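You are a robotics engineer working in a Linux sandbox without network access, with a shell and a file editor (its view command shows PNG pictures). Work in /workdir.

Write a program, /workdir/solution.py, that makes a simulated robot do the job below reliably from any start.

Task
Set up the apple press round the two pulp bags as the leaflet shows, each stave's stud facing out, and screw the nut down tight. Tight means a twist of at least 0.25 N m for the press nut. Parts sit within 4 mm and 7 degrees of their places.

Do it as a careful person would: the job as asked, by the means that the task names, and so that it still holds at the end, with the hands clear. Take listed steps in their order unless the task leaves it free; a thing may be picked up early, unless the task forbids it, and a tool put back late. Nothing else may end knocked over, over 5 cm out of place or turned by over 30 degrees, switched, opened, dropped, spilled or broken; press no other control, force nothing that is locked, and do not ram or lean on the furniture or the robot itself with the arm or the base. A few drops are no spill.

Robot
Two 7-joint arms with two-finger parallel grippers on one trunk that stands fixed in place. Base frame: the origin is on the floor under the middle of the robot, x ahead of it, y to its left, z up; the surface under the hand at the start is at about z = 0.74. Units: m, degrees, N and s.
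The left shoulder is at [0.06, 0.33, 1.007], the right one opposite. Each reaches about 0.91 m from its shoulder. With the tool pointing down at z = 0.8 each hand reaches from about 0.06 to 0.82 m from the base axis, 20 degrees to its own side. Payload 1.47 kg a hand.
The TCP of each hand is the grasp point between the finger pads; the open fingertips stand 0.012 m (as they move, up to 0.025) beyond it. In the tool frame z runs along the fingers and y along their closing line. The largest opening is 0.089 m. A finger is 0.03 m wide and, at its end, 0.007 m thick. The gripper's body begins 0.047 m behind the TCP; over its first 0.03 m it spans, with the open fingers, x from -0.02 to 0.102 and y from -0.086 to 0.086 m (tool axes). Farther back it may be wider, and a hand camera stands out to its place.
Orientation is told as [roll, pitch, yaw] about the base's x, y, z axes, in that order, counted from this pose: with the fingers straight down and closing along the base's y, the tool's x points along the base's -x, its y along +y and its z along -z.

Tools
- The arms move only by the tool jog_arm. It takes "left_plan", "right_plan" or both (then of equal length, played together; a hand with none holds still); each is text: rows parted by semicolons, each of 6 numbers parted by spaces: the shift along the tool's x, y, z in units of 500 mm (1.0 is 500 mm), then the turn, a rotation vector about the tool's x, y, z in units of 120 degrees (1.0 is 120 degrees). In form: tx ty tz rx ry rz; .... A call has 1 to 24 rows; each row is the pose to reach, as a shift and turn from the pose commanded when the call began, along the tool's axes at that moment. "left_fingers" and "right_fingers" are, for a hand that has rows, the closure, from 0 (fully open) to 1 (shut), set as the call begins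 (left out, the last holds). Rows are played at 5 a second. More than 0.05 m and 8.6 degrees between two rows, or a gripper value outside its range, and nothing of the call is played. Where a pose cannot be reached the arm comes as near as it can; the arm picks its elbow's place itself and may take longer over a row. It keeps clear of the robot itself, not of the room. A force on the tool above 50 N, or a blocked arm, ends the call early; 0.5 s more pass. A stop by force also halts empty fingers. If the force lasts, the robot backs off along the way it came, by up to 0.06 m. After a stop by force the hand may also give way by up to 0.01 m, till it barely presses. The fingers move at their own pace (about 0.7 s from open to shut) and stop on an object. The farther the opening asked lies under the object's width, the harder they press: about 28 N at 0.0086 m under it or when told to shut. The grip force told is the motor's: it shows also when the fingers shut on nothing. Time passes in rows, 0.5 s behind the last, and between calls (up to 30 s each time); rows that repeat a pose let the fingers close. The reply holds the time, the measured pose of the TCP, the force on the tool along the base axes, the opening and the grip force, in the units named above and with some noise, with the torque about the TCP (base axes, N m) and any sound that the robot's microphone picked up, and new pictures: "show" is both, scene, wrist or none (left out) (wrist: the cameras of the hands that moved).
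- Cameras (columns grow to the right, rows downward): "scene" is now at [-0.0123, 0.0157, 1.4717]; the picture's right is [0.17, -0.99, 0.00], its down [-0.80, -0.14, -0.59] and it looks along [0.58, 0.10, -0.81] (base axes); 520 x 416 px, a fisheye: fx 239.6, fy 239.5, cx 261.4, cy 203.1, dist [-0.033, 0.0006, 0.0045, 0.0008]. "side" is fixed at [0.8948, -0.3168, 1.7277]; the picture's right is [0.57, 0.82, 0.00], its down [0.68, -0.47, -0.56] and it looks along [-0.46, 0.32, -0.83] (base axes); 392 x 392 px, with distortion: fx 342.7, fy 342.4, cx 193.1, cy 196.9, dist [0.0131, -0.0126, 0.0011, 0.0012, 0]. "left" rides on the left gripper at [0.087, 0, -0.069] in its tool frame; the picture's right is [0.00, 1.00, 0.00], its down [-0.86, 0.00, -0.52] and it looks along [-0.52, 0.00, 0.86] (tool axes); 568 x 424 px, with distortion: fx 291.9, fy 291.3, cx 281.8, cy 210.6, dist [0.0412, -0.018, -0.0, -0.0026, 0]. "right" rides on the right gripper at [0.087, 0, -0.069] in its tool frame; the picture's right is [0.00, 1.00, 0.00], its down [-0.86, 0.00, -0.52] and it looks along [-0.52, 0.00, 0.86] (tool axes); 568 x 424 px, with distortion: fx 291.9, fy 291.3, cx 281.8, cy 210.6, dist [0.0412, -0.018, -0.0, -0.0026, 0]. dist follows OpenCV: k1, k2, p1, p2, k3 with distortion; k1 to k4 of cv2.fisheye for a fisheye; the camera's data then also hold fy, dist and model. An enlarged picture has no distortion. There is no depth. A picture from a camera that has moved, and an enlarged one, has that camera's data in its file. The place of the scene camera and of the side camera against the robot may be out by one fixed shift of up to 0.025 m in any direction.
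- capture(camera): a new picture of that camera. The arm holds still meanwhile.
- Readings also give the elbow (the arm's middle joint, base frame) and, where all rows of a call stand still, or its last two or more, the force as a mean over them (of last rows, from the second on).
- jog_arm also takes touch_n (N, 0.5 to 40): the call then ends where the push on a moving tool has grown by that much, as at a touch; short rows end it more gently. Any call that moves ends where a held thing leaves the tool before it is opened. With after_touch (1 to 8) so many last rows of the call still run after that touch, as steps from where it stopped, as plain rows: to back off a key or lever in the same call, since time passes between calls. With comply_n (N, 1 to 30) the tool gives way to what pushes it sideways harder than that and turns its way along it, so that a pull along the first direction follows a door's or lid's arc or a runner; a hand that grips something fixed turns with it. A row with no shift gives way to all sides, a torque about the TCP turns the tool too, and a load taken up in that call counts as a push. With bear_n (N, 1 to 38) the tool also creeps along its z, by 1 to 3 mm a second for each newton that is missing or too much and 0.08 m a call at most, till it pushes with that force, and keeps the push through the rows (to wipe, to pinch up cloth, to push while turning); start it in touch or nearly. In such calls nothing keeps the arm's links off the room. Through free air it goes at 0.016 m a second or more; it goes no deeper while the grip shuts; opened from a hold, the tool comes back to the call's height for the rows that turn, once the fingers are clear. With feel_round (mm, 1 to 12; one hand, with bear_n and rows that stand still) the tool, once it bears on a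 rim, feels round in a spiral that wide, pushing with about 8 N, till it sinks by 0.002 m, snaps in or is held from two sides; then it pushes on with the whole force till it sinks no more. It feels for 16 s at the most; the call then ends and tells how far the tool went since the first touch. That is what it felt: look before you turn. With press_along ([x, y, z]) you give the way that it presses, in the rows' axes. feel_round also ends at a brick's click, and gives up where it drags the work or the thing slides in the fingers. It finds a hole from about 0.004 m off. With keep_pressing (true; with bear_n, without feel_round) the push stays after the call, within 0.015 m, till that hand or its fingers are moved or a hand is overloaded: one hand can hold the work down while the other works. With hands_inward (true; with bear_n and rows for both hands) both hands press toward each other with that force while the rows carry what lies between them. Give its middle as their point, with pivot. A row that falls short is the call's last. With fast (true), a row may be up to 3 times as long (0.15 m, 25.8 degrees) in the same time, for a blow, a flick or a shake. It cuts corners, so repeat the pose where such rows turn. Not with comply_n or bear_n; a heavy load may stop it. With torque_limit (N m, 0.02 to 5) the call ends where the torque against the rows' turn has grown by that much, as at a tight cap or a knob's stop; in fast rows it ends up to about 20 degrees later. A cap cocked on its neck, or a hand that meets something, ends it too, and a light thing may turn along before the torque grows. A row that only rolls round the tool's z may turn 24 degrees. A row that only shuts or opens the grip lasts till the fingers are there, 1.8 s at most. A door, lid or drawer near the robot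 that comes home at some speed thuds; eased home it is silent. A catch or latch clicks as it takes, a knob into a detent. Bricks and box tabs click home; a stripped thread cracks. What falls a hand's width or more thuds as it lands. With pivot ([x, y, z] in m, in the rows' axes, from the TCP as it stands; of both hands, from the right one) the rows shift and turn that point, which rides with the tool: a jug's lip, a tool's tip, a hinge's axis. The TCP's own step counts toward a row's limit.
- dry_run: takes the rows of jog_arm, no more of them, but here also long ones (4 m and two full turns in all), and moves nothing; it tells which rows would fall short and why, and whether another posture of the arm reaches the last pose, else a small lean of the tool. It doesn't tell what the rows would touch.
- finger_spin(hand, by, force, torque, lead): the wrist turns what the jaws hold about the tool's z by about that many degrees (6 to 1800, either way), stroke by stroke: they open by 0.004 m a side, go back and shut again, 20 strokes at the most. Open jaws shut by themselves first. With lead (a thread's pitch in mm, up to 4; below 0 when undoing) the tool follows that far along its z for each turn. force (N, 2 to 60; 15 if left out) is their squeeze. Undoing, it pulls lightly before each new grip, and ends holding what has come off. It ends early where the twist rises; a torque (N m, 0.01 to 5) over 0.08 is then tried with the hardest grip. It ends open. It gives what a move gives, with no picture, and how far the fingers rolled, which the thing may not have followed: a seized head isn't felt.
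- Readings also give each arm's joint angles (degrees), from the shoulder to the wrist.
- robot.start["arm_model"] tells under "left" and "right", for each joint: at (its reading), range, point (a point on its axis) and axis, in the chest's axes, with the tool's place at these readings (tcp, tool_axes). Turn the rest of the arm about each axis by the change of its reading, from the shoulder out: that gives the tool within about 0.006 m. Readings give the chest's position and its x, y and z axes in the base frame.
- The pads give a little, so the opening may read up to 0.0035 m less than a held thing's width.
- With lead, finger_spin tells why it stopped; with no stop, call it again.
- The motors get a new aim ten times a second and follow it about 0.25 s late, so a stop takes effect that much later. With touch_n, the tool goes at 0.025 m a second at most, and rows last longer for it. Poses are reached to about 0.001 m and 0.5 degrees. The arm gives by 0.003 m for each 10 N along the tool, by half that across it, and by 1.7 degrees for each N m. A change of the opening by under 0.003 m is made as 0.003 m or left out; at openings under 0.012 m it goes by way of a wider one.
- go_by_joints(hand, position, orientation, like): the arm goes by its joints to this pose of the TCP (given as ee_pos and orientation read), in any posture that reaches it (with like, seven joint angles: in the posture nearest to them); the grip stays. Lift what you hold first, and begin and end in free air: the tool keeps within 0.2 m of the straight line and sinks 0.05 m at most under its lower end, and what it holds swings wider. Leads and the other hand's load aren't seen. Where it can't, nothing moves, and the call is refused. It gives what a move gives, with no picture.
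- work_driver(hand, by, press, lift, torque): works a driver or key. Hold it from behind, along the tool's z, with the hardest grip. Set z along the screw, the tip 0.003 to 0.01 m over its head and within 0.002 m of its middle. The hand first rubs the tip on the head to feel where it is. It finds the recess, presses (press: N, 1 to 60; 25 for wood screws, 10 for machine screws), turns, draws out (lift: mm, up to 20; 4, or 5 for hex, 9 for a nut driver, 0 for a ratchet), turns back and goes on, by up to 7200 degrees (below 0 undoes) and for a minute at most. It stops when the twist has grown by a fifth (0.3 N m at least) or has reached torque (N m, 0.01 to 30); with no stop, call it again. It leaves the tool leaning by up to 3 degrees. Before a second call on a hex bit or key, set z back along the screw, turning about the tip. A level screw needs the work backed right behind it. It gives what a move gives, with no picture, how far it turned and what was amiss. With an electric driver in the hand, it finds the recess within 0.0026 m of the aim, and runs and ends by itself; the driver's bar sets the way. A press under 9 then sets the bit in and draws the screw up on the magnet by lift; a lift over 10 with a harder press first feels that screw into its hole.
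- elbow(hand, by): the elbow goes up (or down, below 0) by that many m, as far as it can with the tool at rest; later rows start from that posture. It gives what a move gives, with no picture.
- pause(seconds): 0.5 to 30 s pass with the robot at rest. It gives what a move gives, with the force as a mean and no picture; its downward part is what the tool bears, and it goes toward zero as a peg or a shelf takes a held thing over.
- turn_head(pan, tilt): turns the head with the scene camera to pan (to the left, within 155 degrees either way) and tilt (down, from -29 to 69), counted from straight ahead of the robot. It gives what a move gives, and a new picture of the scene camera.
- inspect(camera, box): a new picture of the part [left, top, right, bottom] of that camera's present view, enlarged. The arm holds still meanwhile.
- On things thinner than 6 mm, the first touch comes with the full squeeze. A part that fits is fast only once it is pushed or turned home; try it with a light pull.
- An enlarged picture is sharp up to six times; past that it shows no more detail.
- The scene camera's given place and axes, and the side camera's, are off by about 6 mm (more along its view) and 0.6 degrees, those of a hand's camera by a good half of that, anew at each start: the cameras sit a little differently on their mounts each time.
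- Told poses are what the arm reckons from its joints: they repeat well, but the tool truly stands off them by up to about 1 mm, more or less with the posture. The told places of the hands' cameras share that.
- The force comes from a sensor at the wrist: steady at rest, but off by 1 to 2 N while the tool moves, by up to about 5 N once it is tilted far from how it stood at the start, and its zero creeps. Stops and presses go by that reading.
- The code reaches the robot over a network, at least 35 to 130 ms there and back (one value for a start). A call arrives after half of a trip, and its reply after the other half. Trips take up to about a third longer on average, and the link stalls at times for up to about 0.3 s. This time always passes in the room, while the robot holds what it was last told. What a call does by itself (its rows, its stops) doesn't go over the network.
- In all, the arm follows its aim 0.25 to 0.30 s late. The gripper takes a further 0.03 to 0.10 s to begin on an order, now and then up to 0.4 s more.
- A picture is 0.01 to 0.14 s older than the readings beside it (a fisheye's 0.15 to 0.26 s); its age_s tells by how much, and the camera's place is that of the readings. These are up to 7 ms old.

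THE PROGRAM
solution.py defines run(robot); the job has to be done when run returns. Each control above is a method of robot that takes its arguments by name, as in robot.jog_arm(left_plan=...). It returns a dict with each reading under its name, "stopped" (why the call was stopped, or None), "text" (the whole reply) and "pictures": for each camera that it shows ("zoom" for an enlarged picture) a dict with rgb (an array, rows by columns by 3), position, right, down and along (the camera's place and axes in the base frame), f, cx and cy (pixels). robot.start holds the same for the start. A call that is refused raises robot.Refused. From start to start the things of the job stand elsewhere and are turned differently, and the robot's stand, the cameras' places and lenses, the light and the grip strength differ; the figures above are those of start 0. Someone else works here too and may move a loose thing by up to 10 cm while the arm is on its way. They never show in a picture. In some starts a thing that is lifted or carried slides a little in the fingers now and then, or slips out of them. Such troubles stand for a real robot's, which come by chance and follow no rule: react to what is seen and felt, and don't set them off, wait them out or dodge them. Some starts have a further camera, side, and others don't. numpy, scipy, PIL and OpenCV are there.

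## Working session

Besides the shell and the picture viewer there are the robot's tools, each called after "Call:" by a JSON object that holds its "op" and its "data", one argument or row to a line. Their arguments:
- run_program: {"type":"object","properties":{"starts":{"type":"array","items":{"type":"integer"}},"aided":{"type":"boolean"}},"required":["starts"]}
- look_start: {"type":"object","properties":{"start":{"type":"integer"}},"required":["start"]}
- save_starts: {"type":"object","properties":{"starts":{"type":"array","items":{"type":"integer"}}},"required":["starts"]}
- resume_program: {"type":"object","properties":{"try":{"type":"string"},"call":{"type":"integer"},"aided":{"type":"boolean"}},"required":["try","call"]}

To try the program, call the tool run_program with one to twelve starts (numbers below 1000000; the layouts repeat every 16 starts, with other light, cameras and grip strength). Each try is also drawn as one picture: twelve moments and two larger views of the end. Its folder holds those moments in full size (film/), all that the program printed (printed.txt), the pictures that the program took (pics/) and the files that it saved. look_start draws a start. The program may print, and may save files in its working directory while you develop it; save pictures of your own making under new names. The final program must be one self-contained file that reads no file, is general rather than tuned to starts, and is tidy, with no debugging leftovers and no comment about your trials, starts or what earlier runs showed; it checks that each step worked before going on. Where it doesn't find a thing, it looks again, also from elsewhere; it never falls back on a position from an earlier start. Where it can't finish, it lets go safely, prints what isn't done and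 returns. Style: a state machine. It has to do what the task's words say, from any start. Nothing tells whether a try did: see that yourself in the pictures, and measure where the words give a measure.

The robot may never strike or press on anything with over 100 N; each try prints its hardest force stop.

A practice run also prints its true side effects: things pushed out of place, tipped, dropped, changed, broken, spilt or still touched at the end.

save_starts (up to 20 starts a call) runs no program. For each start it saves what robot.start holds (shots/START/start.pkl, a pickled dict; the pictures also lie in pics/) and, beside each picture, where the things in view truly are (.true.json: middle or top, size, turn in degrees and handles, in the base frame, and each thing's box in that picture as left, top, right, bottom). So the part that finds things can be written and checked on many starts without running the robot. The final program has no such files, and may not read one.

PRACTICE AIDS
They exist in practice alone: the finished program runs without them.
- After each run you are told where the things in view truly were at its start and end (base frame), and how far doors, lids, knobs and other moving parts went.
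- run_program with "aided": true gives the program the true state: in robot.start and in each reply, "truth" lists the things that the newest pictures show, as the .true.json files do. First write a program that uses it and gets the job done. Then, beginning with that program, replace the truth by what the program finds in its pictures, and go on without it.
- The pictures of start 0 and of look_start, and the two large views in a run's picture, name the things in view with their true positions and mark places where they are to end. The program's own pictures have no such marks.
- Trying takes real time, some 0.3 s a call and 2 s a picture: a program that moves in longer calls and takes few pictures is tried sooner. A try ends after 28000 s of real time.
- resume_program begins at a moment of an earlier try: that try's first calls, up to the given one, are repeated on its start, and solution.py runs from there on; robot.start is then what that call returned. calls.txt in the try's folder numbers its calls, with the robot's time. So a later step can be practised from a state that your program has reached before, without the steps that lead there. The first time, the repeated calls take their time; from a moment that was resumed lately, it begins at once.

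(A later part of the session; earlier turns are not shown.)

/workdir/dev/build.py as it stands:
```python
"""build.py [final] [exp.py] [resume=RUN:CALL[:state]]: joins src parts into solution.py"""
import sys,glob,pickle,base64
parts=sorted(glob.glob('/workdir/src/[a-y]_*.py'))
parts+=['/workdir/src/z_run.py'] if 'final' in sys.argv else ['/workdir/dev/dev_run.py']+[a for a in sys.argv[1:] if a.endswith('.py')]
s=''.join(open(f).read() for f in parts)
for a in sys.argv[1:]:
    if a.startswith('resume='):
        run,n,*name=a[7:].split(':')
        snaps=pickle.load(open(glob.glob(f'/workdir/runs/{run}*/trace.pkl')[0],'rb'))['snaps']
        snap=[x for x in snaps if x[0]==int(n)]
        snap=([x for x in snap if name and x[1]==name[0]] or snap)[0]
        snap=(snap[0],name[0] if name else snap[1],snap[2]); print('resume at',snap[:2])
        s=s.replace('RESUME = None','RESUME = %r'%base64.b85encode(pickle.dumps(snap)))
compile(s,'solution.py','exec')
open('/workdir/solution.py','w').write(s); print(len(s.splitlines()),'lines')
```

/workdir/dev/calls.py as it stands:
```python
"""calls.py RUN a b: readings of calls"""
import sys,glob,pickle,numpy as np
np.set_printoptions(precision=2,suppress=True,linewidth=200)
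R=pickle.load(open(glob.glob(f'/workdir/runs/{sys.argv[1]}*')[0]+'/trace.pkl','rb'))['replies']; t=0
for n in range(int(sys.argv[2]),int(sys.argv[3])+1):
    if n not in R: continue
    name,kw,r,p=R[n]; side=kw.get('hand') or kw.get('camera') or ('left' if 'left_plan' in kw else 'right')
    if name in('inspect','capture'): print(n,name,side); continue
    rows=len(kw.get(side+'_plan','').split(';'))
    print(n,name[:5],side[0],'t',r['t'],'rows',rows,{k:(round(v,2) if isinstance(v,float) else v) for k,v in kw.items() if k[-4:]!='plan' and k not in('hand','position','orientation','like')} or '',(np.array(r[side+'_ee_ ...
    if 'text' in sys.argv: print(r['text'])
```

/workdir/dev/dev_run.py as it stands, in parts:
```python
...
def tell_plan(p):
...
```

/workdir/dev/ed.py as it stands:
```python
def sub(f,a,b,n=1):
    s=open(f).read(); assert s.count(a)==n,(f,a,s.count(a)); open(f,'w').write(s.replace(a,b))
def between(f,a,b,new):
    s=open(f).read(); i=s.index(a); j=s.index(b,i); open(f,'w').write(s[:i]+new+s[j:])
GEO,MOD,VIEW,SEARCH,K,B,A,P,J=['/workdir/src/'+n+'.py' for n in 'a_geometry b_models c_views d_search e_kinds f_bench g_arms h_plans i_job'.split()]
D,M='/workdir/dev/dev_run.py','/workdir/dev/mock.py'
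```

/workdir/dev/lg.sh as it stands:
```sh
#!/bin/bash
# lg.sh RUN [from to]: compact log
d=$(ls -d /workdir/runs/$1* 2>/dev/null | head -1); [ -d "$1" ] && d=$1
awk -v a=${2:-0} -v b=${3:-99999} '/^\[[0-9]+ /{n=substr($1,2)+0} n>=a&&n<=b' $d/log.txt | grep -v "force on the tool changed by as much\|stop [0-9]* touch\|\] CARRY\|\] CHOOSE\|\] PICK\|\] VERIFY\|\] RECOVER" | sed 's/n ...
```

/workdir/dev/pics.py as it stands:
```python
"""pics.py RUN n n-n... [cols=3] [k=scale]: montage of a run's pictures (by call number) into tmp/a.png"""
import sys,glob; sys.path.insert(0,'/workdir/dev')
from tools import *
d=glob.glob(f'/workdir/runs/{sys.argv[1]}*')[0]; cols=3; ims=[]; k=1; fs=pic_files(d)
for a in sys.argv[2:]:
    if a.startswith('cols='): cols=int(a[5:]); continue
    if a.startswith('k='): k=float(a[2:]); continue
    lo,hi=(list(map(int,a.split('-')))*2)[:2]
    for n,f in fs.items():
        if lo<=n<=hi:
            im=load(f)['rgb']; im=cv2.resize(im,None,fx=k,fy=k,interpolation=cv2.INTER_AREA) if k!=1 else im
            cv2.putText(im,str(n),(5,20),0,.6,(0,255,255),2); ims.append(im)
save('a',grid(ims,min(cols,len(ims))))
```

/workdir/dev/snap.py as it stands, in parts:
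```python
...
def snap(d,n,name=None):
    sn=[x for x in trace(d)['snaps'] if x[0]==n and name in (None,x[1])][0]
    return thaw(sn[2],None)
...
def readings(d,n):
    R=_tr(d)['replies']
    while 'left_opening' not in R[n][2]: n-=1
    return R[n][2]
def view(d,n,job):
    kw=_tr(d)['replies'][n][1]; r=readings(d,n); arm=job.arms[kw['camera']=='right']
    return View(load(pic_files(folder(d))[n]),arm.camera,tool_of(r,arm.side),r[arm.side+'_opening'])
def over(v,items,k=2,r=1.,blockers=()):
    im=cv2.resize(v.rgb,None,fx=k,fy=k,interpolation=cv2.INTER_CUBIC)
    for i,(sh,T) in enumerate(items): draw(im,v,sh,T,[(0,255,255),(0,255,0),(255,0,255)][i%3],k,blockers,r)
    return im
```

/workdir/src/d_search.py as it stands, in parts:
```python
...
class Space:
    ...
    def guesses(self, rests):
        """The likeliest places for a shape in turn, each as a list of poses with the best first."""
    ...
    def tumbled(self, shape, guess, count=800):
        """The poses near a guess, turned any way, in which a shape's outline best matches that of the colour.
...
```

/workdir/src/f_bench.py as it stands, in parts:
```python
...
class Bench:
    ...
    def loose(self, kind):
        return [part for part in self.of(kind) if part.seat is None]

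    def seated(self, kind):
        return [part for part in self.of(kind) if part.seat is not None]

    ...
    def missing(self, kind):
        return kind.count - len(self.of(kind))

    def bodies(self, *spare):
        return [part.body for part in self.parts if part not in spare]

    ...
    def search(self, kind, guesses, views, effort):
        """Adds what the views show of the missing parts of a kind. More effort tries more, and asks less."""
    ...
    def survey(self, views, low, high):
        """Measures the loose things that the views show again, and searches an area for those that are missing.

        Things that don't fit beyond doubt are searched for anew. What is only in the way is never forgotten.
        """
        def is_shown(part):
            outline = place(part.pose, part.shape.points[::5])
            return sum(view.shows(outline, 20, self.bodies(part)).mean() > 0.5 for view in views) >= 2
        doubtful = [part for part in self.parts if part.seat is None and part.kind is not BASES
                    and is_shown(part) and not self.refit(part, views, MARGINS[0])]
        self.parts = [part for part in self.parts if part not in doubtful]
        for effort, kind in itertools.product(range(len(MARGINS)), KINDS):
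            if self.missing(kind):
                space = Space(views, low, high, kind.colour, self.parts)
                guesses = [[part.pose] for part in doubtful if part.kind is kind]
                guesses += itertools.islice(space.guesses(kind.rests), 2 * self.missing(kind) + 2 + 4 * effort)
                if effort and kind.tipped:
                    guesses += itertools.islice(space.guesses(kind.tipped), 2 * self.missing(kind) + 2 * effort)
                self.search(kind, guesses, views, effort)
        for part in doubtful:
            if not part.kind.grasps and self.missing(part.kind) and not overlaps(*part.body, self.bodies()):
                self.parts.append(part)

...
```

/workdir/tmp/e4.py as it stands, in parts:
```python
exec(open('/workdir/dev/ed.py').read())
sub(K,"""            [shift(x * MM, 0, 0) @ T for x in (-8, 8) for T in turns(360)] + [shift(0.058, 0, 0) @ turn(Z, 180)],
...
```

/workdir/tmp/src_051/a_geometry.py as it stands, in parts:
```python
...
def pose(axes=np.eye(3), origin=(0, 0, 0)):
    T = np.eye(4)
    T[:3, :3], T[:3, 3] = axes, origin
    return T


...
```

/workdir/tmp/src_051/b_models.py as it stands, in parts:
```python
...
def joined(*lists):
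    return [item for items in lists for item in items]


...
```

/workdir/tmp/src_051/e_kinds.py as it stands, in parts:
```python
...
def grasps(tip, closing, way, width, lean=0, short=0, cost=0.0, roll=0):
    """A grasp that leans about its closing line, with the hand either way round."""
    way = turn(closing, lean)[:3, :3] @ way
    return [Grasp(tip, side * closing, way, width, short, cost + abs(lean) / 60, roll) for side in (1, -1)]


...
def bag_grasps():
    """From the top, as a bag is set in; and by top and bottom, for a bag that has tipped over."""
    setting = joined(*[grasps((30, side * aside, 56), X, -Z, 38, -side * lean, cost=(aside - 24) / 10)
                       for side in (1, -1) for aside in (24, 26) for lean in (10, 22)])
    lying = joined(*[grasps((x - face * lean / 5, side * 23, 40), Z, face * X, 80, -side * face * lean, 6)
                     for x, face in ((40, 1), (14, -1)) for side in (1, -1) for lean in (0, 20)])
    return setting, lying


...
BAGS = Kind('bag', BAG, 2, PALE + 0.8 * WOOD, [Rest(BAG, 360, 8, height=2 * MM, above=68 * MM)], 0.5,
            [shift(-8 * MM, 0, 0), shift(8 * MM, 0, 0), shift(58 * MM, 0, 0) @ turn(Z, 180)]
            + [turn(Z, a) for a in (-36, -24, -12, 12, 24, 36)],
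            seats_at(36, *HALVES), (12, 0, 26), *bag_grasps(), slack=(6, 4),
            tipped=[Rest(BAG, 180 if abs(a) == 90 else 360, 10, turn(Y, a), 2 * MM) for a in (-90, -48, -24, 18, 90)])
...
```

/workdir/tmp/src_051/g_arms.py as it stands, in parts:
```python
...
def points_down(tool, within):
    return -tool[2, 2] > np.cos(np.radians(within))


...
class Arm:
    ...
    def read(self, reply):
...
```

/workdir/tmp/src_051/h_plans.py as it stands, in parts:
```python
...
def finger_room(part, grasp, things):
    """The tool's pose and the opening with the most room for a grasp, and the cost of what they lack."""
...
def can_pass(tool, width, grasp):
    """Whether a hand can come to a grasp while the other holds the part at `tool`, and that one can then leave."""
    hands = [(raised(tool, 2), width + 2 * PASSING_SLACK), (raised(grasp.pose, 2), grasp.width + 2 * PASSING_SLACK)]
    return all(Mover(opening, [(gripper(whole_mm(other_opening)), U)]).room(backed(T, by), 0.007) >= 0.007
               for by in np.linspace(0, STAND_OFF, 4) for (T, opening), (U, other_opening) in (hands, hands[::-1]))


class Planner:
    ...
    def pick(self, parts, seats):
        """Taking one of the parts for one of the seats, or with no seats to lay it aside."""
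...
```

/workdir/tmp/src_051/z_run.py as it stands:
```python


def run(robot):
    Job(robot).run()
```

```bash
cd /workdir; cat > tmp/e.py <<'E'
exec(open('dev/ed.py').read())
sub(B,'''                    guesses += itertools.islice(space.guesses(kind.tipped), 2 * self.missing(kind) + 2 * effort)
''','''                    tipped = list(itertools.islice(space.guesses(kind.tipped), 2 * self.missing(kind) + 2 * effort))
                    guesses += tipped + [space.tumbled(kind.shape, poses[0]) for poses in tipped if effort > 1]
''')
sub(K,'''    """From the top, as a bag is set in; and by top and bottom, for a bag that has tipped over."""''','''    """From the top, as a bag is set in; and by top and bottom or across its flat face, where it has tipped over."""''')
sub(K,'''    return setting, lying
''','''    across = joined(*[grasps((30, 0, z), Y, X, 77, lean, 6, 1) for z in (32, 48) for lean in (0, 20, -20)])
    return setting, lying + across
''')
E
python3 tmp/e.py; python3 dev/build.py; cat > tmp/q.py <<'E'
exec(open('dev/snap.py').read())
import time
d='054_start600'
job=snap(d,248,'survey'); b=job.bench
vs=[view(d,n,job) for n in (253,255,257)]
for a in job.arms: a.read(readings(d,257))
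t0=time.time()
job.search(vs,job.unsure_spot,.24)
parts=b.loose(BAGS); print(time.time()-t0,[(p.middle*1000,p.pose[:3,2]) for p in parts])
for g in BAGS.grasps[len(BAGS.setting):]:
    print((g.pose[:3,3]*1000).round(),g.pose[:3,2].round(2),g.pose[:3,0].round(2),round(g.width*1000),[int(can_pass(g.pose,g.width,t)) for t in BAGS.setting],points_down(parts[0].pose@g.pose,60),finger_room(parts[0],g,b.bodies(parts[0]))[0])
print(tell_plan(job.planner.pick(parts,[0])[1]), time.time()-t0)
E
python3 tmp/q.py
```

```text
2711 lines
   refit half plate False q 0.718 c 0.985 n 629.0 [-0.2 -0.1 -0.   0.   0.1 -0.2]
   refit stave False q 0.59 c 0.754 n 320.0 [-0.3  0.4 -0.1  0.4  0.7  0.7]
   found press:1 leafl:1 rack:2 bag:2 tray:1 bridg:1 hoop:1 washe:1 nut:1 half :2 stave:10 
25.28689169883728 [(array([456.06,  73.13, 766.92]), array([ 0.38, -0.89, -0.24]))]
[25. 23. 40.] [1. 0. 0.] [0. 1. 0.] 80 [0, 0, 0, 0, 0, 0, 0, 0, 1, 1, 1, 1, 1, 1, 1, 1] True inf
[25. 23. 40.] [1. 0. 0.] [ 0. -1.  0.] 80 [0, 0, 0, 0, 0, 0, 0, 0, 1, 1, 1, 1, 1, 1, 1, 1] True inf
[21. 28. 40.] [ 0.94 -0.34  0.  ] [0.34 0.94 0.  ] 80 [0, 0, 0, 0, 0, 0, 0, 0, 1, 1, 1, 1, 1, 1, 1, 1] True inf
[21. 28. 40.] [ 0.94 -0.34  0.  ] [-0.34 -0.94  0.  ] 80 [0, 0, 0, 0, 0, 0, 0, 0, 1, 1, 1, 1, 1, 1, 1, 1] True inf
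[ 25. -23.  40.] [1. 0. 0.] [0. 1. 0.] 80 [1, 1, 1, 1, 1, 1, 1, 1, 0, 0, 0, 0, 0, 0, 0, 0] True inf
[ 25. -23.  40.] [1. 0. 0.] [ 0. -1.  0.] 80 [1, 1, 1, 1, 1, 1, 1, 1, 0, 0, 0, 0, 0, 0, 0, 0] True inf
[ 21. -28.  40.] [0.94 0.34 0.  ] [-0.34  0.94  0.  ] 80 [1, 1, 1, 1, 1, 1, 1, 1, 0, 0, 0, 0, 0, 0, 0, 0] True inf
[ 21. -28.  40.] [0.94 0.34 0.  ] [ 0.34 -0.94  0.  ] 80 [1, 1, 1, 1, 1, 1, 1, 1, 0, 0, 0, 0, 0, 0, 0, 0] True inf
[29. 23. 40.] [-1.  0.  0.] [ 0. -1.  0.] 80 [0, 0, 0, 0, 0, 0, 0, 0, 1, 1, 1, 1, 1, 1, 1, 1] False inf
[29. 23. 40.] [-1.  0.  0.] [0. 1. 0.] 80 [0, 0, 0, 0, 0, 0, 0, 0, 1, 1, 1, 1, 1, 1, 1, 1] False inf
[33. 28. 40.] [-0.94 -0.34  0.  ] [ 0.34 -0.94  0.  ] 80 [0, 0, 0, 0, 0, 0, 0, 0, 1, 1, 1, 1, 1, 1, 1, 1] False inf
[33. 28. 40.] [-0.94 -0.34  0.  ] [-0.34  0.94  0.  ] 80 [0, 0, 0, 0, 0, 0, 0, 0, 1, 1, 1, 1, 1, 1, 1, 1] False inf
[ 29. -23.  40.] [-1.  0.  0.] [ 0. -1.  0.] 80 [1, 1, 1, 1, 1, 1, 1, 1, 0, 0, 0, 0, 0, 0, 0, 0] False inf
[ 29. -23.  40.] [-1.  0.  0.] [0. 1. 0.] 80 [1, 1, 1, 1, 1, 1, 1, 1, 0, 0, 0, 0, 0, 0, 0, 0] False inf
[ 33. -28.  40.] [-0.94  0.34  0.  ] [-0.34 -0.94  0.  ] 80 [1, 1, 1, 1, 1, 1, 1, 1, 0, 0, 0, 0, 0, 0, 0, 0] False inf
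[ 33. -28.  40.] [-0.94  0.34  0.  ] [0.34 0.94 0.  ] 80 [1, 1, 1, 1, 1, 1, 1, 1, 0, 0, 0, 0, 0, 0, 0, 0] False inf
[14.  0. 32.] [1. 0. 0.] [ 0.  0. -1.] 77 [1, 1, 0, 0, 1, 1, 0, 0, 1, 1, 0, 0, 1, 1, 0, 0] True 0.0
[14.  0. 32.] [1. 0. 0.] [0. 0. 1.] 77 [1, 1, 0, 0, 1, 1, 0, 0, 1, 1, 0, 0, 1, 1, 0, 0] True 0.0
[15.  0. 38.] [ 0.94  0.   -0.34] [-0.34  0.   -0.94] 77 [0, 0, 0, 0, 0, 0, 0, 0, 0, 0, 0, 0, 0, 0, 0, 0] True inf
[15.  0. 38.] [ 0.94  0.   -0.34] [0.34 0.   0.94] 77 [0, 0, 0, 0, 0, 0, 0, 0, 0, 0, 0, 0, 0, 0, 0, 0] True inf
[15.  0. 26.] [0.94 0.   0.34] [ 0.34  0.   -0.94] 77 [1, 1, 1, 1, 1, 1, 1, 1, 1, 1, 1, 1, 1, 1, 1, 1] True 0.0
[15.  0. 26.] [0.94 0.   0.34] [-0.34  0.    0.94] 77 [1, 1, 1, 1, 1, 1, 1, 1, 1, 1, 1, 1, 1, 1, 1, 1] True 0.0
[14.  0. 48.] [1. 0. 0.] [ 0.  0. -1.] 77 [0, 0, 0, 0, 0, 0, 0, 0, 0, 0, 0, 0, 0, 0, 0, 0] True 0.0
[14.  0. 48.] [1. 0. 0.] [0. 0. 1.] 77 [0, 0, 0, 0, 0, 0, 0, 0, 0, 0, 0, 0, 0, 0, 0, 0] True inf
[15.  0. 54.] [ 0.94  0.   -0.34] [-0.34  0.   -0.94] 77 [0, 0, 0, 0, 0, 0, 0, 0, 0, 0, 0, 0, 0, 0, 0, 0] True inf
[15.  0. 54.] [ 0.94  0.   -0.34] [0.34 0.   0.94] 77 [0, 0, 0, 0, 0, 0, 0, 0, 0, 0, 0, 0, 0, 0, 0, 0] True inf
[15.  0. 42.] [0.94 0.   0.34] [ 0.34  0.   -0.94] 77 [0, 0, 0, 0, 0, 0, 0, 0, 0, 0, 0, 0, 0, 0, 0, 0] True 0.0
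[15.  0. 42.] [0.94 0.   0.34] [-0.34  0.    0.94] 77 [0, 0, 0, 0, 0, 0, 0, 0, 0, 0, 0, 0, 0, 0, 0, 0] True 0.0
Pick l bag at [456  73 767] tip [14  0 32] z [-0.26  0.15 -0.95] opening 0.089 way 3 26.782353401184082
```

```bash
cd /workdir; cat > tmp/e.py <<'E'
exec(open('dev/ed.py').read())
sub(K,'''for z in (32, 48) for lean in (0, 20, -20)])''','''for z, lean in ((32, 0), (38, -20))])''')
E
python3 tmp/e.py; python3 dev/build.py; python3 tmp/q.py | tail -5; cat > exp/stop_bags.py <<'E'


STOP_AFTER = lambda job, name: name == 'choose' and len(job.bench.seated(BAGS)) == 2 or job.setbacks > 6
E
python3 dev/build.py exp/stop_bags.py resume=054_start600:248:survey
```

```text
2711 lines
[14.  0. 32.] [1. 0. 0.] [ 0.  0. -1.] 77 [1, 1, 0, 0, 1, 1, 0, 0, 1, 1, 0, 0, 1, 1, 0, 0] True 0.0
[14.  0. 32.] [1. 0. 0.] [0. 0. 1.] 77 [1, 1, 0, 0, 1, 1, 0, 0, 1, 1, 0, 0, 1, 1, 0, 0] True 0.0
[15.  0. 32.] [0.94 0.   0.34] [ 0.34  0.   -0.94] 77 [1, 1, 1, 1, 1, 1, 0, 0, 1, 1, 1, 1, 1, 1, 0, 0] True 0.0
[15.  0. 32.] [0.94 0.   0.34] [-0.34  0.    0.94] 77 [1, 1, 1, 1, 1, 1, 0, 0, 1, 1, 1, 1, 1, 1, 0, 0] True 0.0
Pick l bag at [456  73 767] tip [14  0 32] z [-0.26  0.15 -0.95] opening 0.089 way 3 28.554054737091064
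resume at (248, 'survey')
2714 lines
```

Call:
{"op": "resume_program", "data": {
  "try": "054_start600",
  "call": 248
}}

```text
start 600: the program ran to its end; ended at 652 s after 66 calls; force stops 0; side effects: none; picture: runs/055_start600/film.png
truly, at the start (base frame, m): pulp bag middle [0.42, 0.226, 0.784], turned 90.0 degrees; half plate middle [0.465, 0.405, 0.761], turned 131.0 degrees; pulp bag middle [0.42, 0.144, 0.784], turned -90.0 degrees; half plate middle [0.426, -0.529, 0.761], turned 175.0 degrees; stave middle [0.618, 0.376, 0.746], turned 67.0 degrees; stave middle [0.361, 0.373, 0.746], turned 33.0 degrees; stave middle [0.336, 0.243, 0.751], turned 17.0 degrees; stave middle [0.394, 0.082, 0.746], turned -100.0 degrees; stave middle [0.361, 0.295, 0.751], turned 45.0 degrees; stave middle [0.617, -0.447, 0.764], turned -104.0 degrees; stave middle [0.555, -0.523, 0.746], turned 8.0 degrees; stave middle [0.641, -0.207, 0.746], turned 36.0 degrees; stave middle [0.443, -0.386, 0.748], turned 63.0 degrees; stave middle [0.724, -0.416, 0.746], turned 142.0 degrees; press hoop middle [0.401, -0.264, 0.748], turned 3.0 degrees; bridge block middle [0.345, 0.01, 0.752], turned -90.0 degrees
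truly, at the end (base frame, m): pulp bag middle [0.531, -0.115, 0.812], turned -21.0 degrees; half plate middle [0.465, 0.405, 0.761], turned 131.0 degrees; pulp bag middle [0.535, -0.018, 0.816], turned 90.0 degrees; half plate middle [0.43, -0.529, 0.761], turned 174.0 degrees; stave middle [0.651, 0.37, 0.746], turned -113.0 degrees; stave middle [0.591, 0.437, 0.746], turned -62.0 degrees; stave middle [0.527, 0.276, 0.756], turned 80.0 degrees; stave middle [0.394, 0.082, 0.746], turned -100.0 degrees; stave middle [0.656, 0.18, 0.746], turned 20.0 degrees; stave middle [0.363, -0.157, 0.753], turned -85.0 degrees; stave middle [0.344, -0.193, 0.746], turned -63.0 degrees; stave middle [0.64, -0.207, 0.748], turned 35.0 degrees; stave middle [0.651, -0.233, 0.768], turned 95.0 degrees; stave middle [0.378, -0.54, 0.748], turned -19.0 degrees; press hoop middle [0.401, -0.264, 0.748], turned 3.0 degrees; bridge block middle [0.345, 0.01, 0.752], turned -90.0 degrees
CHOOSE: no bag is in sight
```

```bash
cd /workdir; W=220 bash dev/lg.sh 055_start600 | head -60; python3 dev/calls.py 055_start600 249 314 | cut -c1-200; python3 dev/pics.py 055_start600 249-314 cols=5 k=0.66
```

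```text
[248 t=528,0] SURVEY 
 found press:1 leafl:1 rack:2 bag:1 tray:1 bridg:1 hoop:1 washe:1 nut:1 half :2 stave:10 MISSING bag
 SETBACK no bag is in sight
[258 t=545,3] SURVEY 
 SOUND 279 ['heard: thud']
 refit stave False q 0.279 c 0.809 n 327.0 [1.3 1.4 0.7 0.7 -1.3 11.6]
 found press:1 leafl:1 rack:2 bag:2 tray:1 bridg:1 hoop:1 washe:1 nut:1 half :2 stave:10 
[298 t=604,22] LOOK Pick r bag at [359 -521 782] tip [30 28 80] z [-0.17 0.02 -0.98] o0.05 way 2
 refit bag True q 0.562 c 0.924 n 74.0 [0.4 1.3 -0.7 0. 0. 0.4]
 ease [-0.9 0.3 0.7 -0.4 -0. -0. ] [0.4 -0.4 0.3]
 grip 36.7 [1. -0.4 0.3] [0.9 -1.4 -0.5]
[305 t=634,22] LINE_UP Placing r bag at [353 -514 899] tip [507 -18 856] z [0.17 0.01 -0.98] o0.048 seat 0
 load bag q 0.623 n 105.0 [0.2 -5.5 -2.1 -2.9 1.2 0.1]
 press press base q 0.772 n 389.0 [-0.5 -0.2 0. 0. -0. -0. ]
[309 t=643,23] SEAT 
 feel True [-2. 0.1 -8. 0.1 0.2 0. ] [-0.1 -0.8 -1.2 0.08 0.09 0. ]
 seated bag True q 0.597 n 95.0 [-0.2 1.6 -0.4 0.5 0.9 -0.2]
END 314 651.5 22.961
249 go_by r t 530.6 rows 1  [ 433.3 -439.2 1084.4] [-10.7  17.5 176.4] F [ 0.2 -0.7 -1.9] M [0.07 0.02 0.03] w 0.038 
250 go_by r t 532.6 rows 1  [ 321.  -510.8 1066.8] [ -6.2  30.  177.6] F [ 0.4 -0.5 -2.1] M [0.05 0.05 0.04] w 0.038 
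251 jog_a l t 533.9 rows 1 {'left_fingers': 0.0} [ 320.1  510.8 1066.6] [   6.2   30.1 -177.4] F [ 0.8 -1.3 -0.2] M [0.16 0.08 0.1 ] w 0.0887 
252 go_by l t 537.3 rows 1  [272.2 138.7 987.3] [ -0.7  47.5 179.7] F [ 1.  -1.4 -0.3] M [0.14 0.05 0.18] w 0.0887 
253 capture left
254 go_by l t 540.0 rows 1  [ 385.6   71.2 1007.7] [-17.   20.  172.7] F [ 0.7 -0.7 -0.5] M [0.12 0.07 0.09] w 0.0887 
255 capture left
256 go_by l t 541.7 rows 1  [ 385.4  206.5 1007.3] [  15.8   20.2 -173.2] F [ 0.5 -0.8  0.1] M [0.13 0.06 0.05] w 0.0887 
257 capture left
258 pause r t 545.2 rows 1 {'seconds': 0.5} [ 320.5 -510.9 1067.2] [ -6.3  30.1 177.5] F [-0.1 -0.4 -2.1] M [0.04 0.   0.03] w 0.038 
259 go_by l t 547.0 rows 1  [464.   10.8 967. ] [  24.3   30.1 -169.8] F [ 0.8 -1.2  0.4] M [0.15 0.13 0.06] w 0.0887 
260 inspect left
261 go_by l t 551.1 rows 1  [564.2  36.8 985.5] [-0.1 37.7 70. ] F [0.3 0.8 0.7] M [-0.01 -0.01  0.01] w 0.0887 
262 inspect left
263 go_by l t 554.7 rows 1  [445.7   3.4 952.9] [-13.4 -12.2 149.2] F [ 0.4 -0.4 -0.3] M [0.07 0.06 0.03] w 0.0887 
264 go_by l t 557.9 rows 1  [ 399.  -105.5  936.2] [  22.6   55.6 -128.5] F [ 1.  -2.1 -0.1] M [0.17 0.06 0.32] w 0.0887 
265 inspect left
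266 go_by l t 560.7 rows 1  [ 374.1   34.6 1038.9] [   0.2   20.9 -179.9] F [ 0.7 -1.3 -0.3] M [0.18 0.08 0.08] w 0.0887 
267 capture left
268 go_by l t 563.2 rows 1  [ 487.1  213.1 1038.1] [  0.2  22.3 180. ] F [ 0.5 -1.1 -0.2] M [0.14 0.06 0.07] w 0.0887 
269 capture left
270 go_by l t 565.2 rows 1  [ 634.5   77.4 1045.5] [ -2.9  15.1 178.7] F [ 0.8 -1.  -0.3] M [0.13 0.09 0.06] w 0.0887 
271 capture left
272 go_by l t 567.4 rows 1  [ 593.9  134.4 1025. ] [  14.3   46.4 -173.3] F [ 1.1 -0.9  0. ] M [0.12 0.09 0.11] w 0.0887 
273 capture left
274 go_by l t 569.8 rows 1  [ 626.8  392.5 1039.6] [  12.4   21.9 -174.9] F [ 0.6 -0.9 -0.1] M [0.12 0.07 0.06] w 0.0887 
275 capture left
276 go_by l t 572.6 rows 1  [ 375.4  395.6 1040.4] [  10.6   20.6 -175.6] F [ 0.8 -0.7 -0.1] M [0.11 0.09 0.04] w 0.0887 
277 capture left
278 go_by l t 574.2 rows 1  [ 319.6  511.  1067. ] [   6.    30.3 -177.3] F [ 0.7 -1.3 -0.2] M [0.16 0.07 0.12] w 0.0887 
279 jog_a r t 576.6 rows 1 {'right_fingers': 0.0} [ 319.4 -510.8 1066.3] [ -6.2  30.2 177.5] F [ 0.2 -0.5  0.2] M [0.06 0.06 0.04] w 0.0885 
280 go_by r t 578.9 rows 1  [ 470.5 -113.7  972.9] [-24.   29.7 169.7] F [ 0.3 -0.7  0.1] M [0.08 0.06 0.06] w 0.0885 
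281 inspect right
282 go_by r t 582.5 rows 1  [ 562.  -132.5  993. ] [  0.2  37.5 -70.2] F [ 0.3 -0.5  0.2] M [0.06 0.05 0.01] w 0.0885 
283 inspect right
284 go_by r t 586.0 rows 1  [ 440.8 -107.5  967.2] [  16.1  -14.8 -153.7] F [ 0.  -0.3  0.6] M [ 0.08  0.01 -0.01] w 0.0885 
285 go_by r t 589.4 rows 1  [400.5   1.5 944.9] [-21.9  55.7 129.3] F [ 0.4 -0.8  0. ] M [0.07 0.04 0.07] w 0.0885 
286 inspect right
287 go_by r t 592.4 rows 1  [ 381.2 -135.  1044.3] [  0.   20.9 179.8] F [ 0.2 -0.7  0.2] M [0.1  0.06 0.04] w 0.0885 
288 capture right
289 go_by r t 594.2 rows 1  [ 494.3 -315.2 1043. ] [ -0.3  22.4 179.6] F [ 0.  -0.4  0.3] M [0.07 0.05 0.03] w 0.0885 
290 capture right
291 go_by r t 596.9 rows 1  [ 642.3 -180.7 1049.7] [   2.9   15.1 -179. ] F [ 0.2 -0.6  0.1] M [0.1  0.05 0.02] w 0.0885 
292 capture right
293 go_by r t 599.8 rows 1  [ 598.2 -237.  1033. ] [-14.6  46.3 173. ] F [ 0.2 -0.3  0.1] M [0.04 0.06 0.05] w 0.0885 
294 capture right
295 go_by r t 601.9 rows 1  [ 634.1 -495.9 1045.8] [-12.3  22.  174.6] F [ 0.3 -0.6  0. ] M [0.08 0.07 0.03] w 0.0885 
296 capture right
297 go_by r t 603.7 rows 1  [ 381.4 -498.3 1046.4] [-10.4  20.8 175. ] F [ 0.  -0.7  0.1] M [0.1  0.03 0.04] w 0.0885 
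298 capture right
299 jog_a r t 623.5 rows 1 {'right_fingers': 0.44} [ 381.4 -498.  1046.3] [-10.4  20.6 175.1] F [ 0.2 -0.5 -0.1] M [0.08 0.05 0.03] w 0.0505 
300 go_by r t 625.0 rows 1  [ 387.5 -523.5  882.3] [ -0.2 -10.  173.8] F [ 0.5 -0.9  0. ] M [ 0.12  0.08 -0.02] w 0.0505 
301 inspect right
302 jog_a r t 628.8 rows 15 {'touch_n': 6} [ 387.  -524.1  820.5] [  0.3 -10.  174.2] F [ 0.4 -0.4  0.3] M [0.06 0.06 0.  ] w 0.0505 
303 jog_a r t 630.0 rows 1 {'right_fingers': 1.0} [ 387.4 -524.2  820.9] [  0.4  -9.9 174.2] F [ 1.  -0.4  0.3] M [ 0.07  0.02 -0.01] w 0.0367 
304 jog_a r t 631.9 rows 6  [ 380.5 -517.2  848.8] [  0.3  -9.9 174.2] F [ 0.3 -0.5 -1.9] M [ 0.07  0.   -0.01] w 0.0367 
305 jog_a r t 634.4 rows 9  [ 379.9 -517.   939. ] [  0.3  -9.8 174.2] F [ 0.5 -0.4 -2.3] M [ 0.05  0.04 -0.02] w 0.0367 
306 go_by r t 636.8 rows 1  [ 527.5 -306.1 1060.5] [  0.1  -5.5 -92.7] F [ 0.1 -0.6 -2.2] M [0.15 0.02 0.  ] w 0.0367 
307 go_by r t 639.5 rows 1  [ 507.7   -7.1 1061.5] [ 0.3 -9.8  0. ] F [ 0.1 -0.4 -2.1] M [0.07 0.09 0.  ] w 0.0367 
308 jog_a r t 642.8 rows 13  [507.8  -5.9 881.6] [  0.6 -10.1  -0.2] F [ 0.3 -0.6 -2. ] M [0.1  0.13 0.02] w 0.0367 
309 inspect right
310 jog_a r t 644.9 rows 6  [503.2 -19.5 882.5] [  1.  -10.6   0.3] F [ 0.3 -0.3 -2.3] M [0.07 0.12 0.  ] w 0.0367 
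311 jog_a r t 647.4 rows 9 {'touch_n': 5} [503.6 -19.8 856.5] [  1.  -10.6   0.3] F [-0.1 -0.8 -1.2] M [0.08 0.09 0.  ] w 0.0367 stopped in row 9 (right hand): the force on the tool changed
312 jog_a r t 648.4 rows 1 {'right_fingers': 0.46} [503.7 -19.7 856.6] [  1.  -10.6   0.3] F [ 0.3 -0.7  0.1] M [0.12 0.07 0.02] w 0.0485 
313 jog_a r t 651.5 rows 11  [ 502.3  -20.5 1006.1] [  1.2 -10.8   0.4] F [ 0.2 -0.5  0.1] M [0.08 0.06 0.01] w 0.0485 
314 inspect right
```

View /workdir/tmp/a.png

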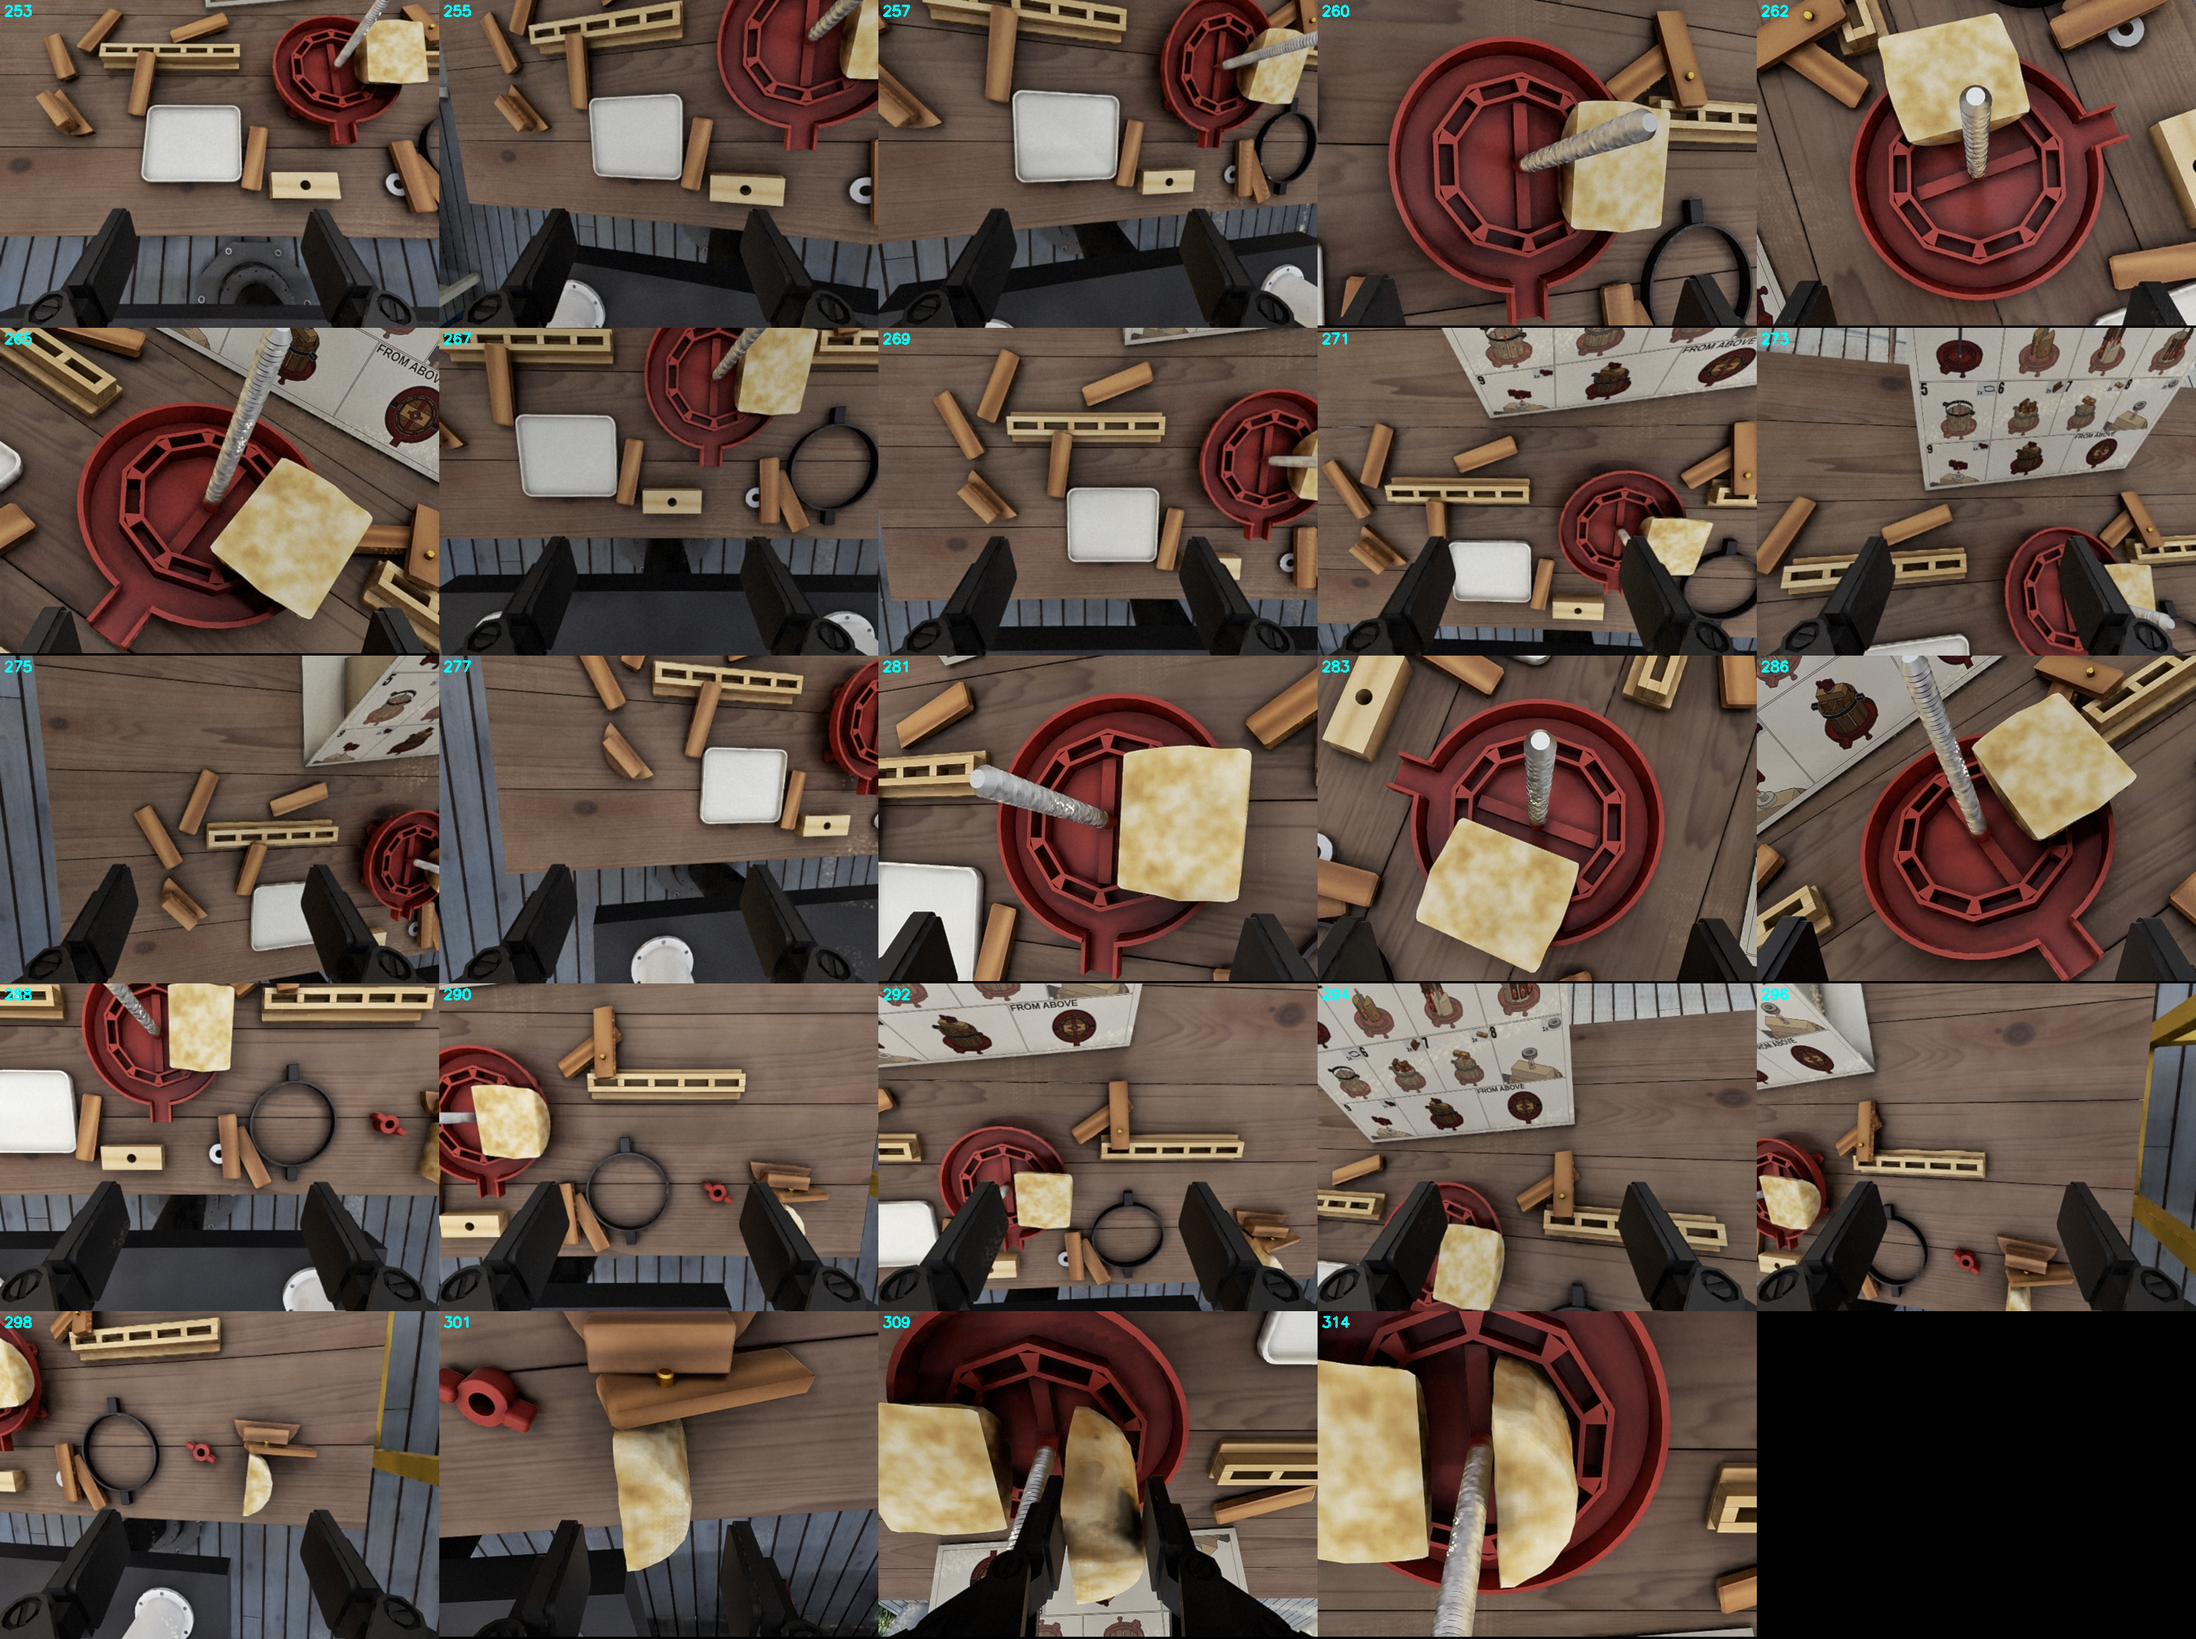

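```bash
cd /workdir; ls -t exp | head -20; for f in $(grep -l -i "bag" exp/*.py | head -5); do echo "== $f"; cat $f; done | head -120; for r in runs/0[3-5]*; do awk '/^\[/{st=$4} /SETBACK.*left the (left|right) hand/{print st, $3, $4}' $r/log.txt 2>/dev/null; done | sort | uniq -c
```

```text
stop_bags.py
scramble.py
stop_staves.py
corner.py
survey.py
gbj.py
hoop3.py
hoop4.py
hoop2.py
stud.py
hoop.py
off.py
go_on.py
hoop1.py
e3.py
common.py
e2.py
e1.py
== exp/e3.py
def stave_cycle(b,A,B,press,guess,k):
    st=Part('stave',STAVE,guess); b.parts.append(st); c=guess[:3,3]
    vs=[]
    A.travel([A.camera.aimed(c+[-.07,0,.25],c,180)]); vs.append(A.picture(c,.075))
    A.travel([A.camera.aimed(c+[.07,0,.25],c,180)]); vs.append(A.picture(c,.075))
    f=Fit(STAVE,guess,vs,spread(5,8,8,10,10,5),(6,4,2.5,1.5,1)); S=f.pose
    if S[2,0]>0: S=S@turn(Z,180)
    if S[2,2]<0: S=S@turn(X,180)
    st.pose=S; show('stave',S[:3,3],S[:3,2],S[:3,0],f.quality,f.count,f.doubt*1000); dump(vs,[(STAVE,S)])
    Gs=[tip_pose((6.5*MM,0,-10*MM),sy*Y,X,.03) for sy in (1,-1)]
    Gs=[G@shift(0,0,min(0,A.room(S@G,.01,.03,[st])-1.5*MM)) for G in Gs]
    G=Gs[A.travel([S@G@shift(0,0,-.05) for G in Gs])]
    A.move(S@G@shift(0,0,-.015),opening=.039); show('t',A.feel(S@G,8),mm(inverse(S@G)@A.tool),A.force)
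    A.fingers(.02); show('grip',A.opening,A.squeeze,A.force)
    A.held,A.hold=st,inverse(A.tool)@S; G=inverse(A.hold)
    A.move(raised(A.tool,.06)); show('lift',A.opening,A.squeeze,A.force)
    seat=press.pose@turn(Z,SOCKET_ANGLES[k])@shift(SOCKET_RADIUS,0,PRESS_FLOOR+STAVE_HALF)
    Hs=[tip_pose((0,0,.036),sx*X,turn(X,t)[:3,:3]@-Z,.01) for sx in (1,-1) for t in (27,-27)]
    cs=B.chain.postures([raised(seat,.02)@H for H in Hs],B.joints)[1]; show('seat costs',cs)
    spots=[shift(.40,press.pose[1,3]+B.sign*.1,.98)@turn(Z,B.sign*az)@turn(Y,e)@turn(Z,r) for az in (60,90,120) for e in (0,25,50,75) for r in range(0,360,30)]
    t=time.time()
    ca=A.chain.postures([T@G for T in spots],A.joints)[1]
    cb=B.chain.postures([T@H for T in spots for H in Hs],B.joints)[1].reshape(-1,4)
    tot=ca[:,None]+cb+cs; i,j=np.unravel_index(tot.argmin(),tot.shape); T,H=spots[i],Hs[j]
    show('hand-over',i//48,i//12%4,i%12,j,ca[i],cb[i,j],time.time()-t,(T@G)[:3,2],(T@H)[:3,2],gap(gripper(30),T@G,[(gripper(24),T@H)],.05))
    A.travel([T@G]); B.travel([T@H@shift(0,0,-.06)])
    vs=[A.picture(T[:3,3],.07),B.picture(T[:3,3],.07)]
    f=Fit(STAVE,st.pose,vs,spread(3,1,4,1,5,1),blockers=A.bodies()); show('in A',mm(inverse(st.pose)@f.pose),f.quality,f.count,f.doubt*1000); dump(vs,[(STAVE,f.pose)])
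    A.hold=inverse(A.tool)@f.pose; g=f.pose@H
    B.move(g@shift(0,0,-.03),opening=.024); show('t',B.feel(g,6),mm(inverse(g)@B.tool),B.force,A.force)
    B.fingers(0); show('grip',B.opening,B.squeeze,B.force,A.force)
    S=st.pose; A.held=None; B.held,B.hold=st,inverse(B.tool)@S
    A.fingers(.05); A.move(A.tool@shift(0,0,-.06)); show('free',B.opening,B.force)
    vs=[A.picture(T[:3,3],.07),B.picture(T[:3,3],.07)]
    f=Fit(STAVE,st.pose,vs,spread(1,3,3,4,1,1),blockers=B.bodies()); show('in B',mm(inverse(st.pose)@f.pose),f.quality,f.count,f.doubt*1000); dump(vs,[(STAVE,f.pose)])
    B.hold=inverse(B.tool)@f.pose
    A.travel([A.home])
    g=raised(seat,.024)@inverse(B.hold); B.travel([g]); B.settle(g)
    v=B.picture(raised(seat,-.02)[:3,3],.06)
    f=Fit(STAVE,st.pose,[v],spread(1,1,1,2,1,1),(2,1.5,1,1),blockers=B.bodies()); show('hover',mm(inverse(st.pose)@f.pose),f.quality,f.count,f.doubt*1000)
    p=Fit(PRESS,press.pose,[v],spread(2,2,1,.01,.01,1),(2,1.5,1,1),blockers=b.bodies(press)); show('press',mm(inverse(press.pose)@p.pose),p.quality,p.count); dump([v],[(STAVE,f.pose),(PRESS,p.pose)])
    g=raised(seat,-.004)@inverse(B.hold); show('t',B.feel(g,5,3*MM),mm(inverse(seat)@st.pose),B.force,B.moment)
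    B.call('pause',seconds=.5); show('rest',mm(inverse(seat)@st.pose),B.force,B.moment)
    B.held=None; B.fingers(.02); B.move(raised(B.tool,.04))
    v=B.picture(seat[:3,3],.08); f=Fit(STAVE,seat,[v],spread(1,1,3,2,3,1),blockers=b.bodies(st)); show('seated',mm(inverse(seat)@f.pose),f.quality,f.count); dump([v],[(STAVE,f.pose)])

def bag(b,A,press,part,sg,grip):
    S=part.pose; seat=press.pose@turn(Z,90*sg)@shift(0,0,PRESS_FLOOR)
    Gs=[tip_pose((.030,o*.024,.056),sy*X,turn(X,o*-10)[:3,:3]@-Z,.038) for o in (1,-1) for sy in (1,-1)]
    show('room',[A.room(seat@G,.03,.046,[part]) for G in Gs])
    c=A.chain.postures([S@G for G in Gs],A.joints)[1]+A.chain.postures([seat@G for G in Gs],A.joints)[1]; G=Gs[c.argmin()]
    A.travel([raised(S@G,.06)]); v=A.picture(place(S,[.03,0,.06]),.07)
    f=Fit(BAG,S,[v],spread(3,3,.3,.1,.1,3),blockers=b.bodies(part)); show('bag',mm(inverse(S)@f.pose),f.quality); dump([v],[(BAG,f.pose)])
    S=part.pose=f.pose
    A.move(raised(S@G,.035),opening=.05); show('t',A.feel(S@G,6),A.force)
    A.fingers(grip); show('grip',A.opening,A.squeeze,A.force)
    A.held,A.hold=part,inverse(A.tool)@S
    A.move(raised(A.tool,.06)); A.call('pause',seconds=.5); show('lift',A.opening,A.squeeze,A.force,A.moment)
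    g=raised(seat,.025)@inverse(A.hold); A.travel([g]); A.settle(g)
    v=A.picture(place(part.pose,[.03,0,.04]),.08)
    f=Fit(BAG,part.pose,[v],spread(3,3,2,4,2,4),blockers=b.bodies(part)); show('in hand',mm(inverse(part.pose)@f.pose),f.quality,f.doubt*1000); dump([v],[(BAG,f.pose)])
    A.hold=inverse(A.tool)@f.pose
    A.move(raised(seat,.022)@inverse(A.hold))
    show('t',A.feel(raised(seat,-.005)@inverse(A.hold),5),mm(inverse(seat)@part.pose),A.force)
    A.held=None; A.fingers(.046); A.move(raised(A.tool,.04))
    v=A.picture(place(seat,[.03,0,.05]),.08); f=Fit(BAG,seat,[v],spread(3,3,3,1,1,4),blockers=b.bodies(part)); show('seated',mm(inverse(seat)@f.pose),f.quality); dump([v],[(BAG,f.pose)])
    part.pose=f.pose
def run(robot):
    b,L,R,press=setup(robot); cal0(L,R)
    bags=[Part('bag',BAG,on_table(x,y,w,.004)@shift(-.0305,0,0)) for x,y,w in ((.353,.3,92),(.356,.218,-88))]; b.parts+=bags
    for a in (R,L): a.travel([a.home])
    bag(b,L,press,bags[0],1,.033); bag(b,L,press,bags[1],-1,.0)
    L.fingers(.089); L.travel([L.home])
    stave_cycle(b,R,L,press,lying(.597,-.288,174),0)
    L.travel([L.home])
    stave_cycle(b,L,R,press,lying(.501,.514,130),9)
== exp/go_on.py


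_verify = Job.verify


def _lenient(self):
    arm, part = self.plan[:2]
    seat = part.seat
    try:
        return _verify(self)
    except Setback:
        if part.kind in (BAGS, STAVES):
            raise
        part.seat, self.plan, self.setbacks = seat, None, 0
        return State.CHOOSE


Job.verify = _lenient
STOP_AFTER = lambda job, name: job.setbacks > 6
== exp/stop_bags.py


STOP_AFTER = lambda job, name: name == 'choose' and len(job.bench.seated(BAGS)) == 2 or job.setbacks > 6
      1 INSPECT stave left
      1 LINE_UP washer left
      4 PICK bag left
      1 PICK bridge left
      3 PICK half plate
      4 PICK hoop left
      5 PICK nut left
     17 PICK stave left
      2 PICK washer left
      2 RECOVER half plate
```

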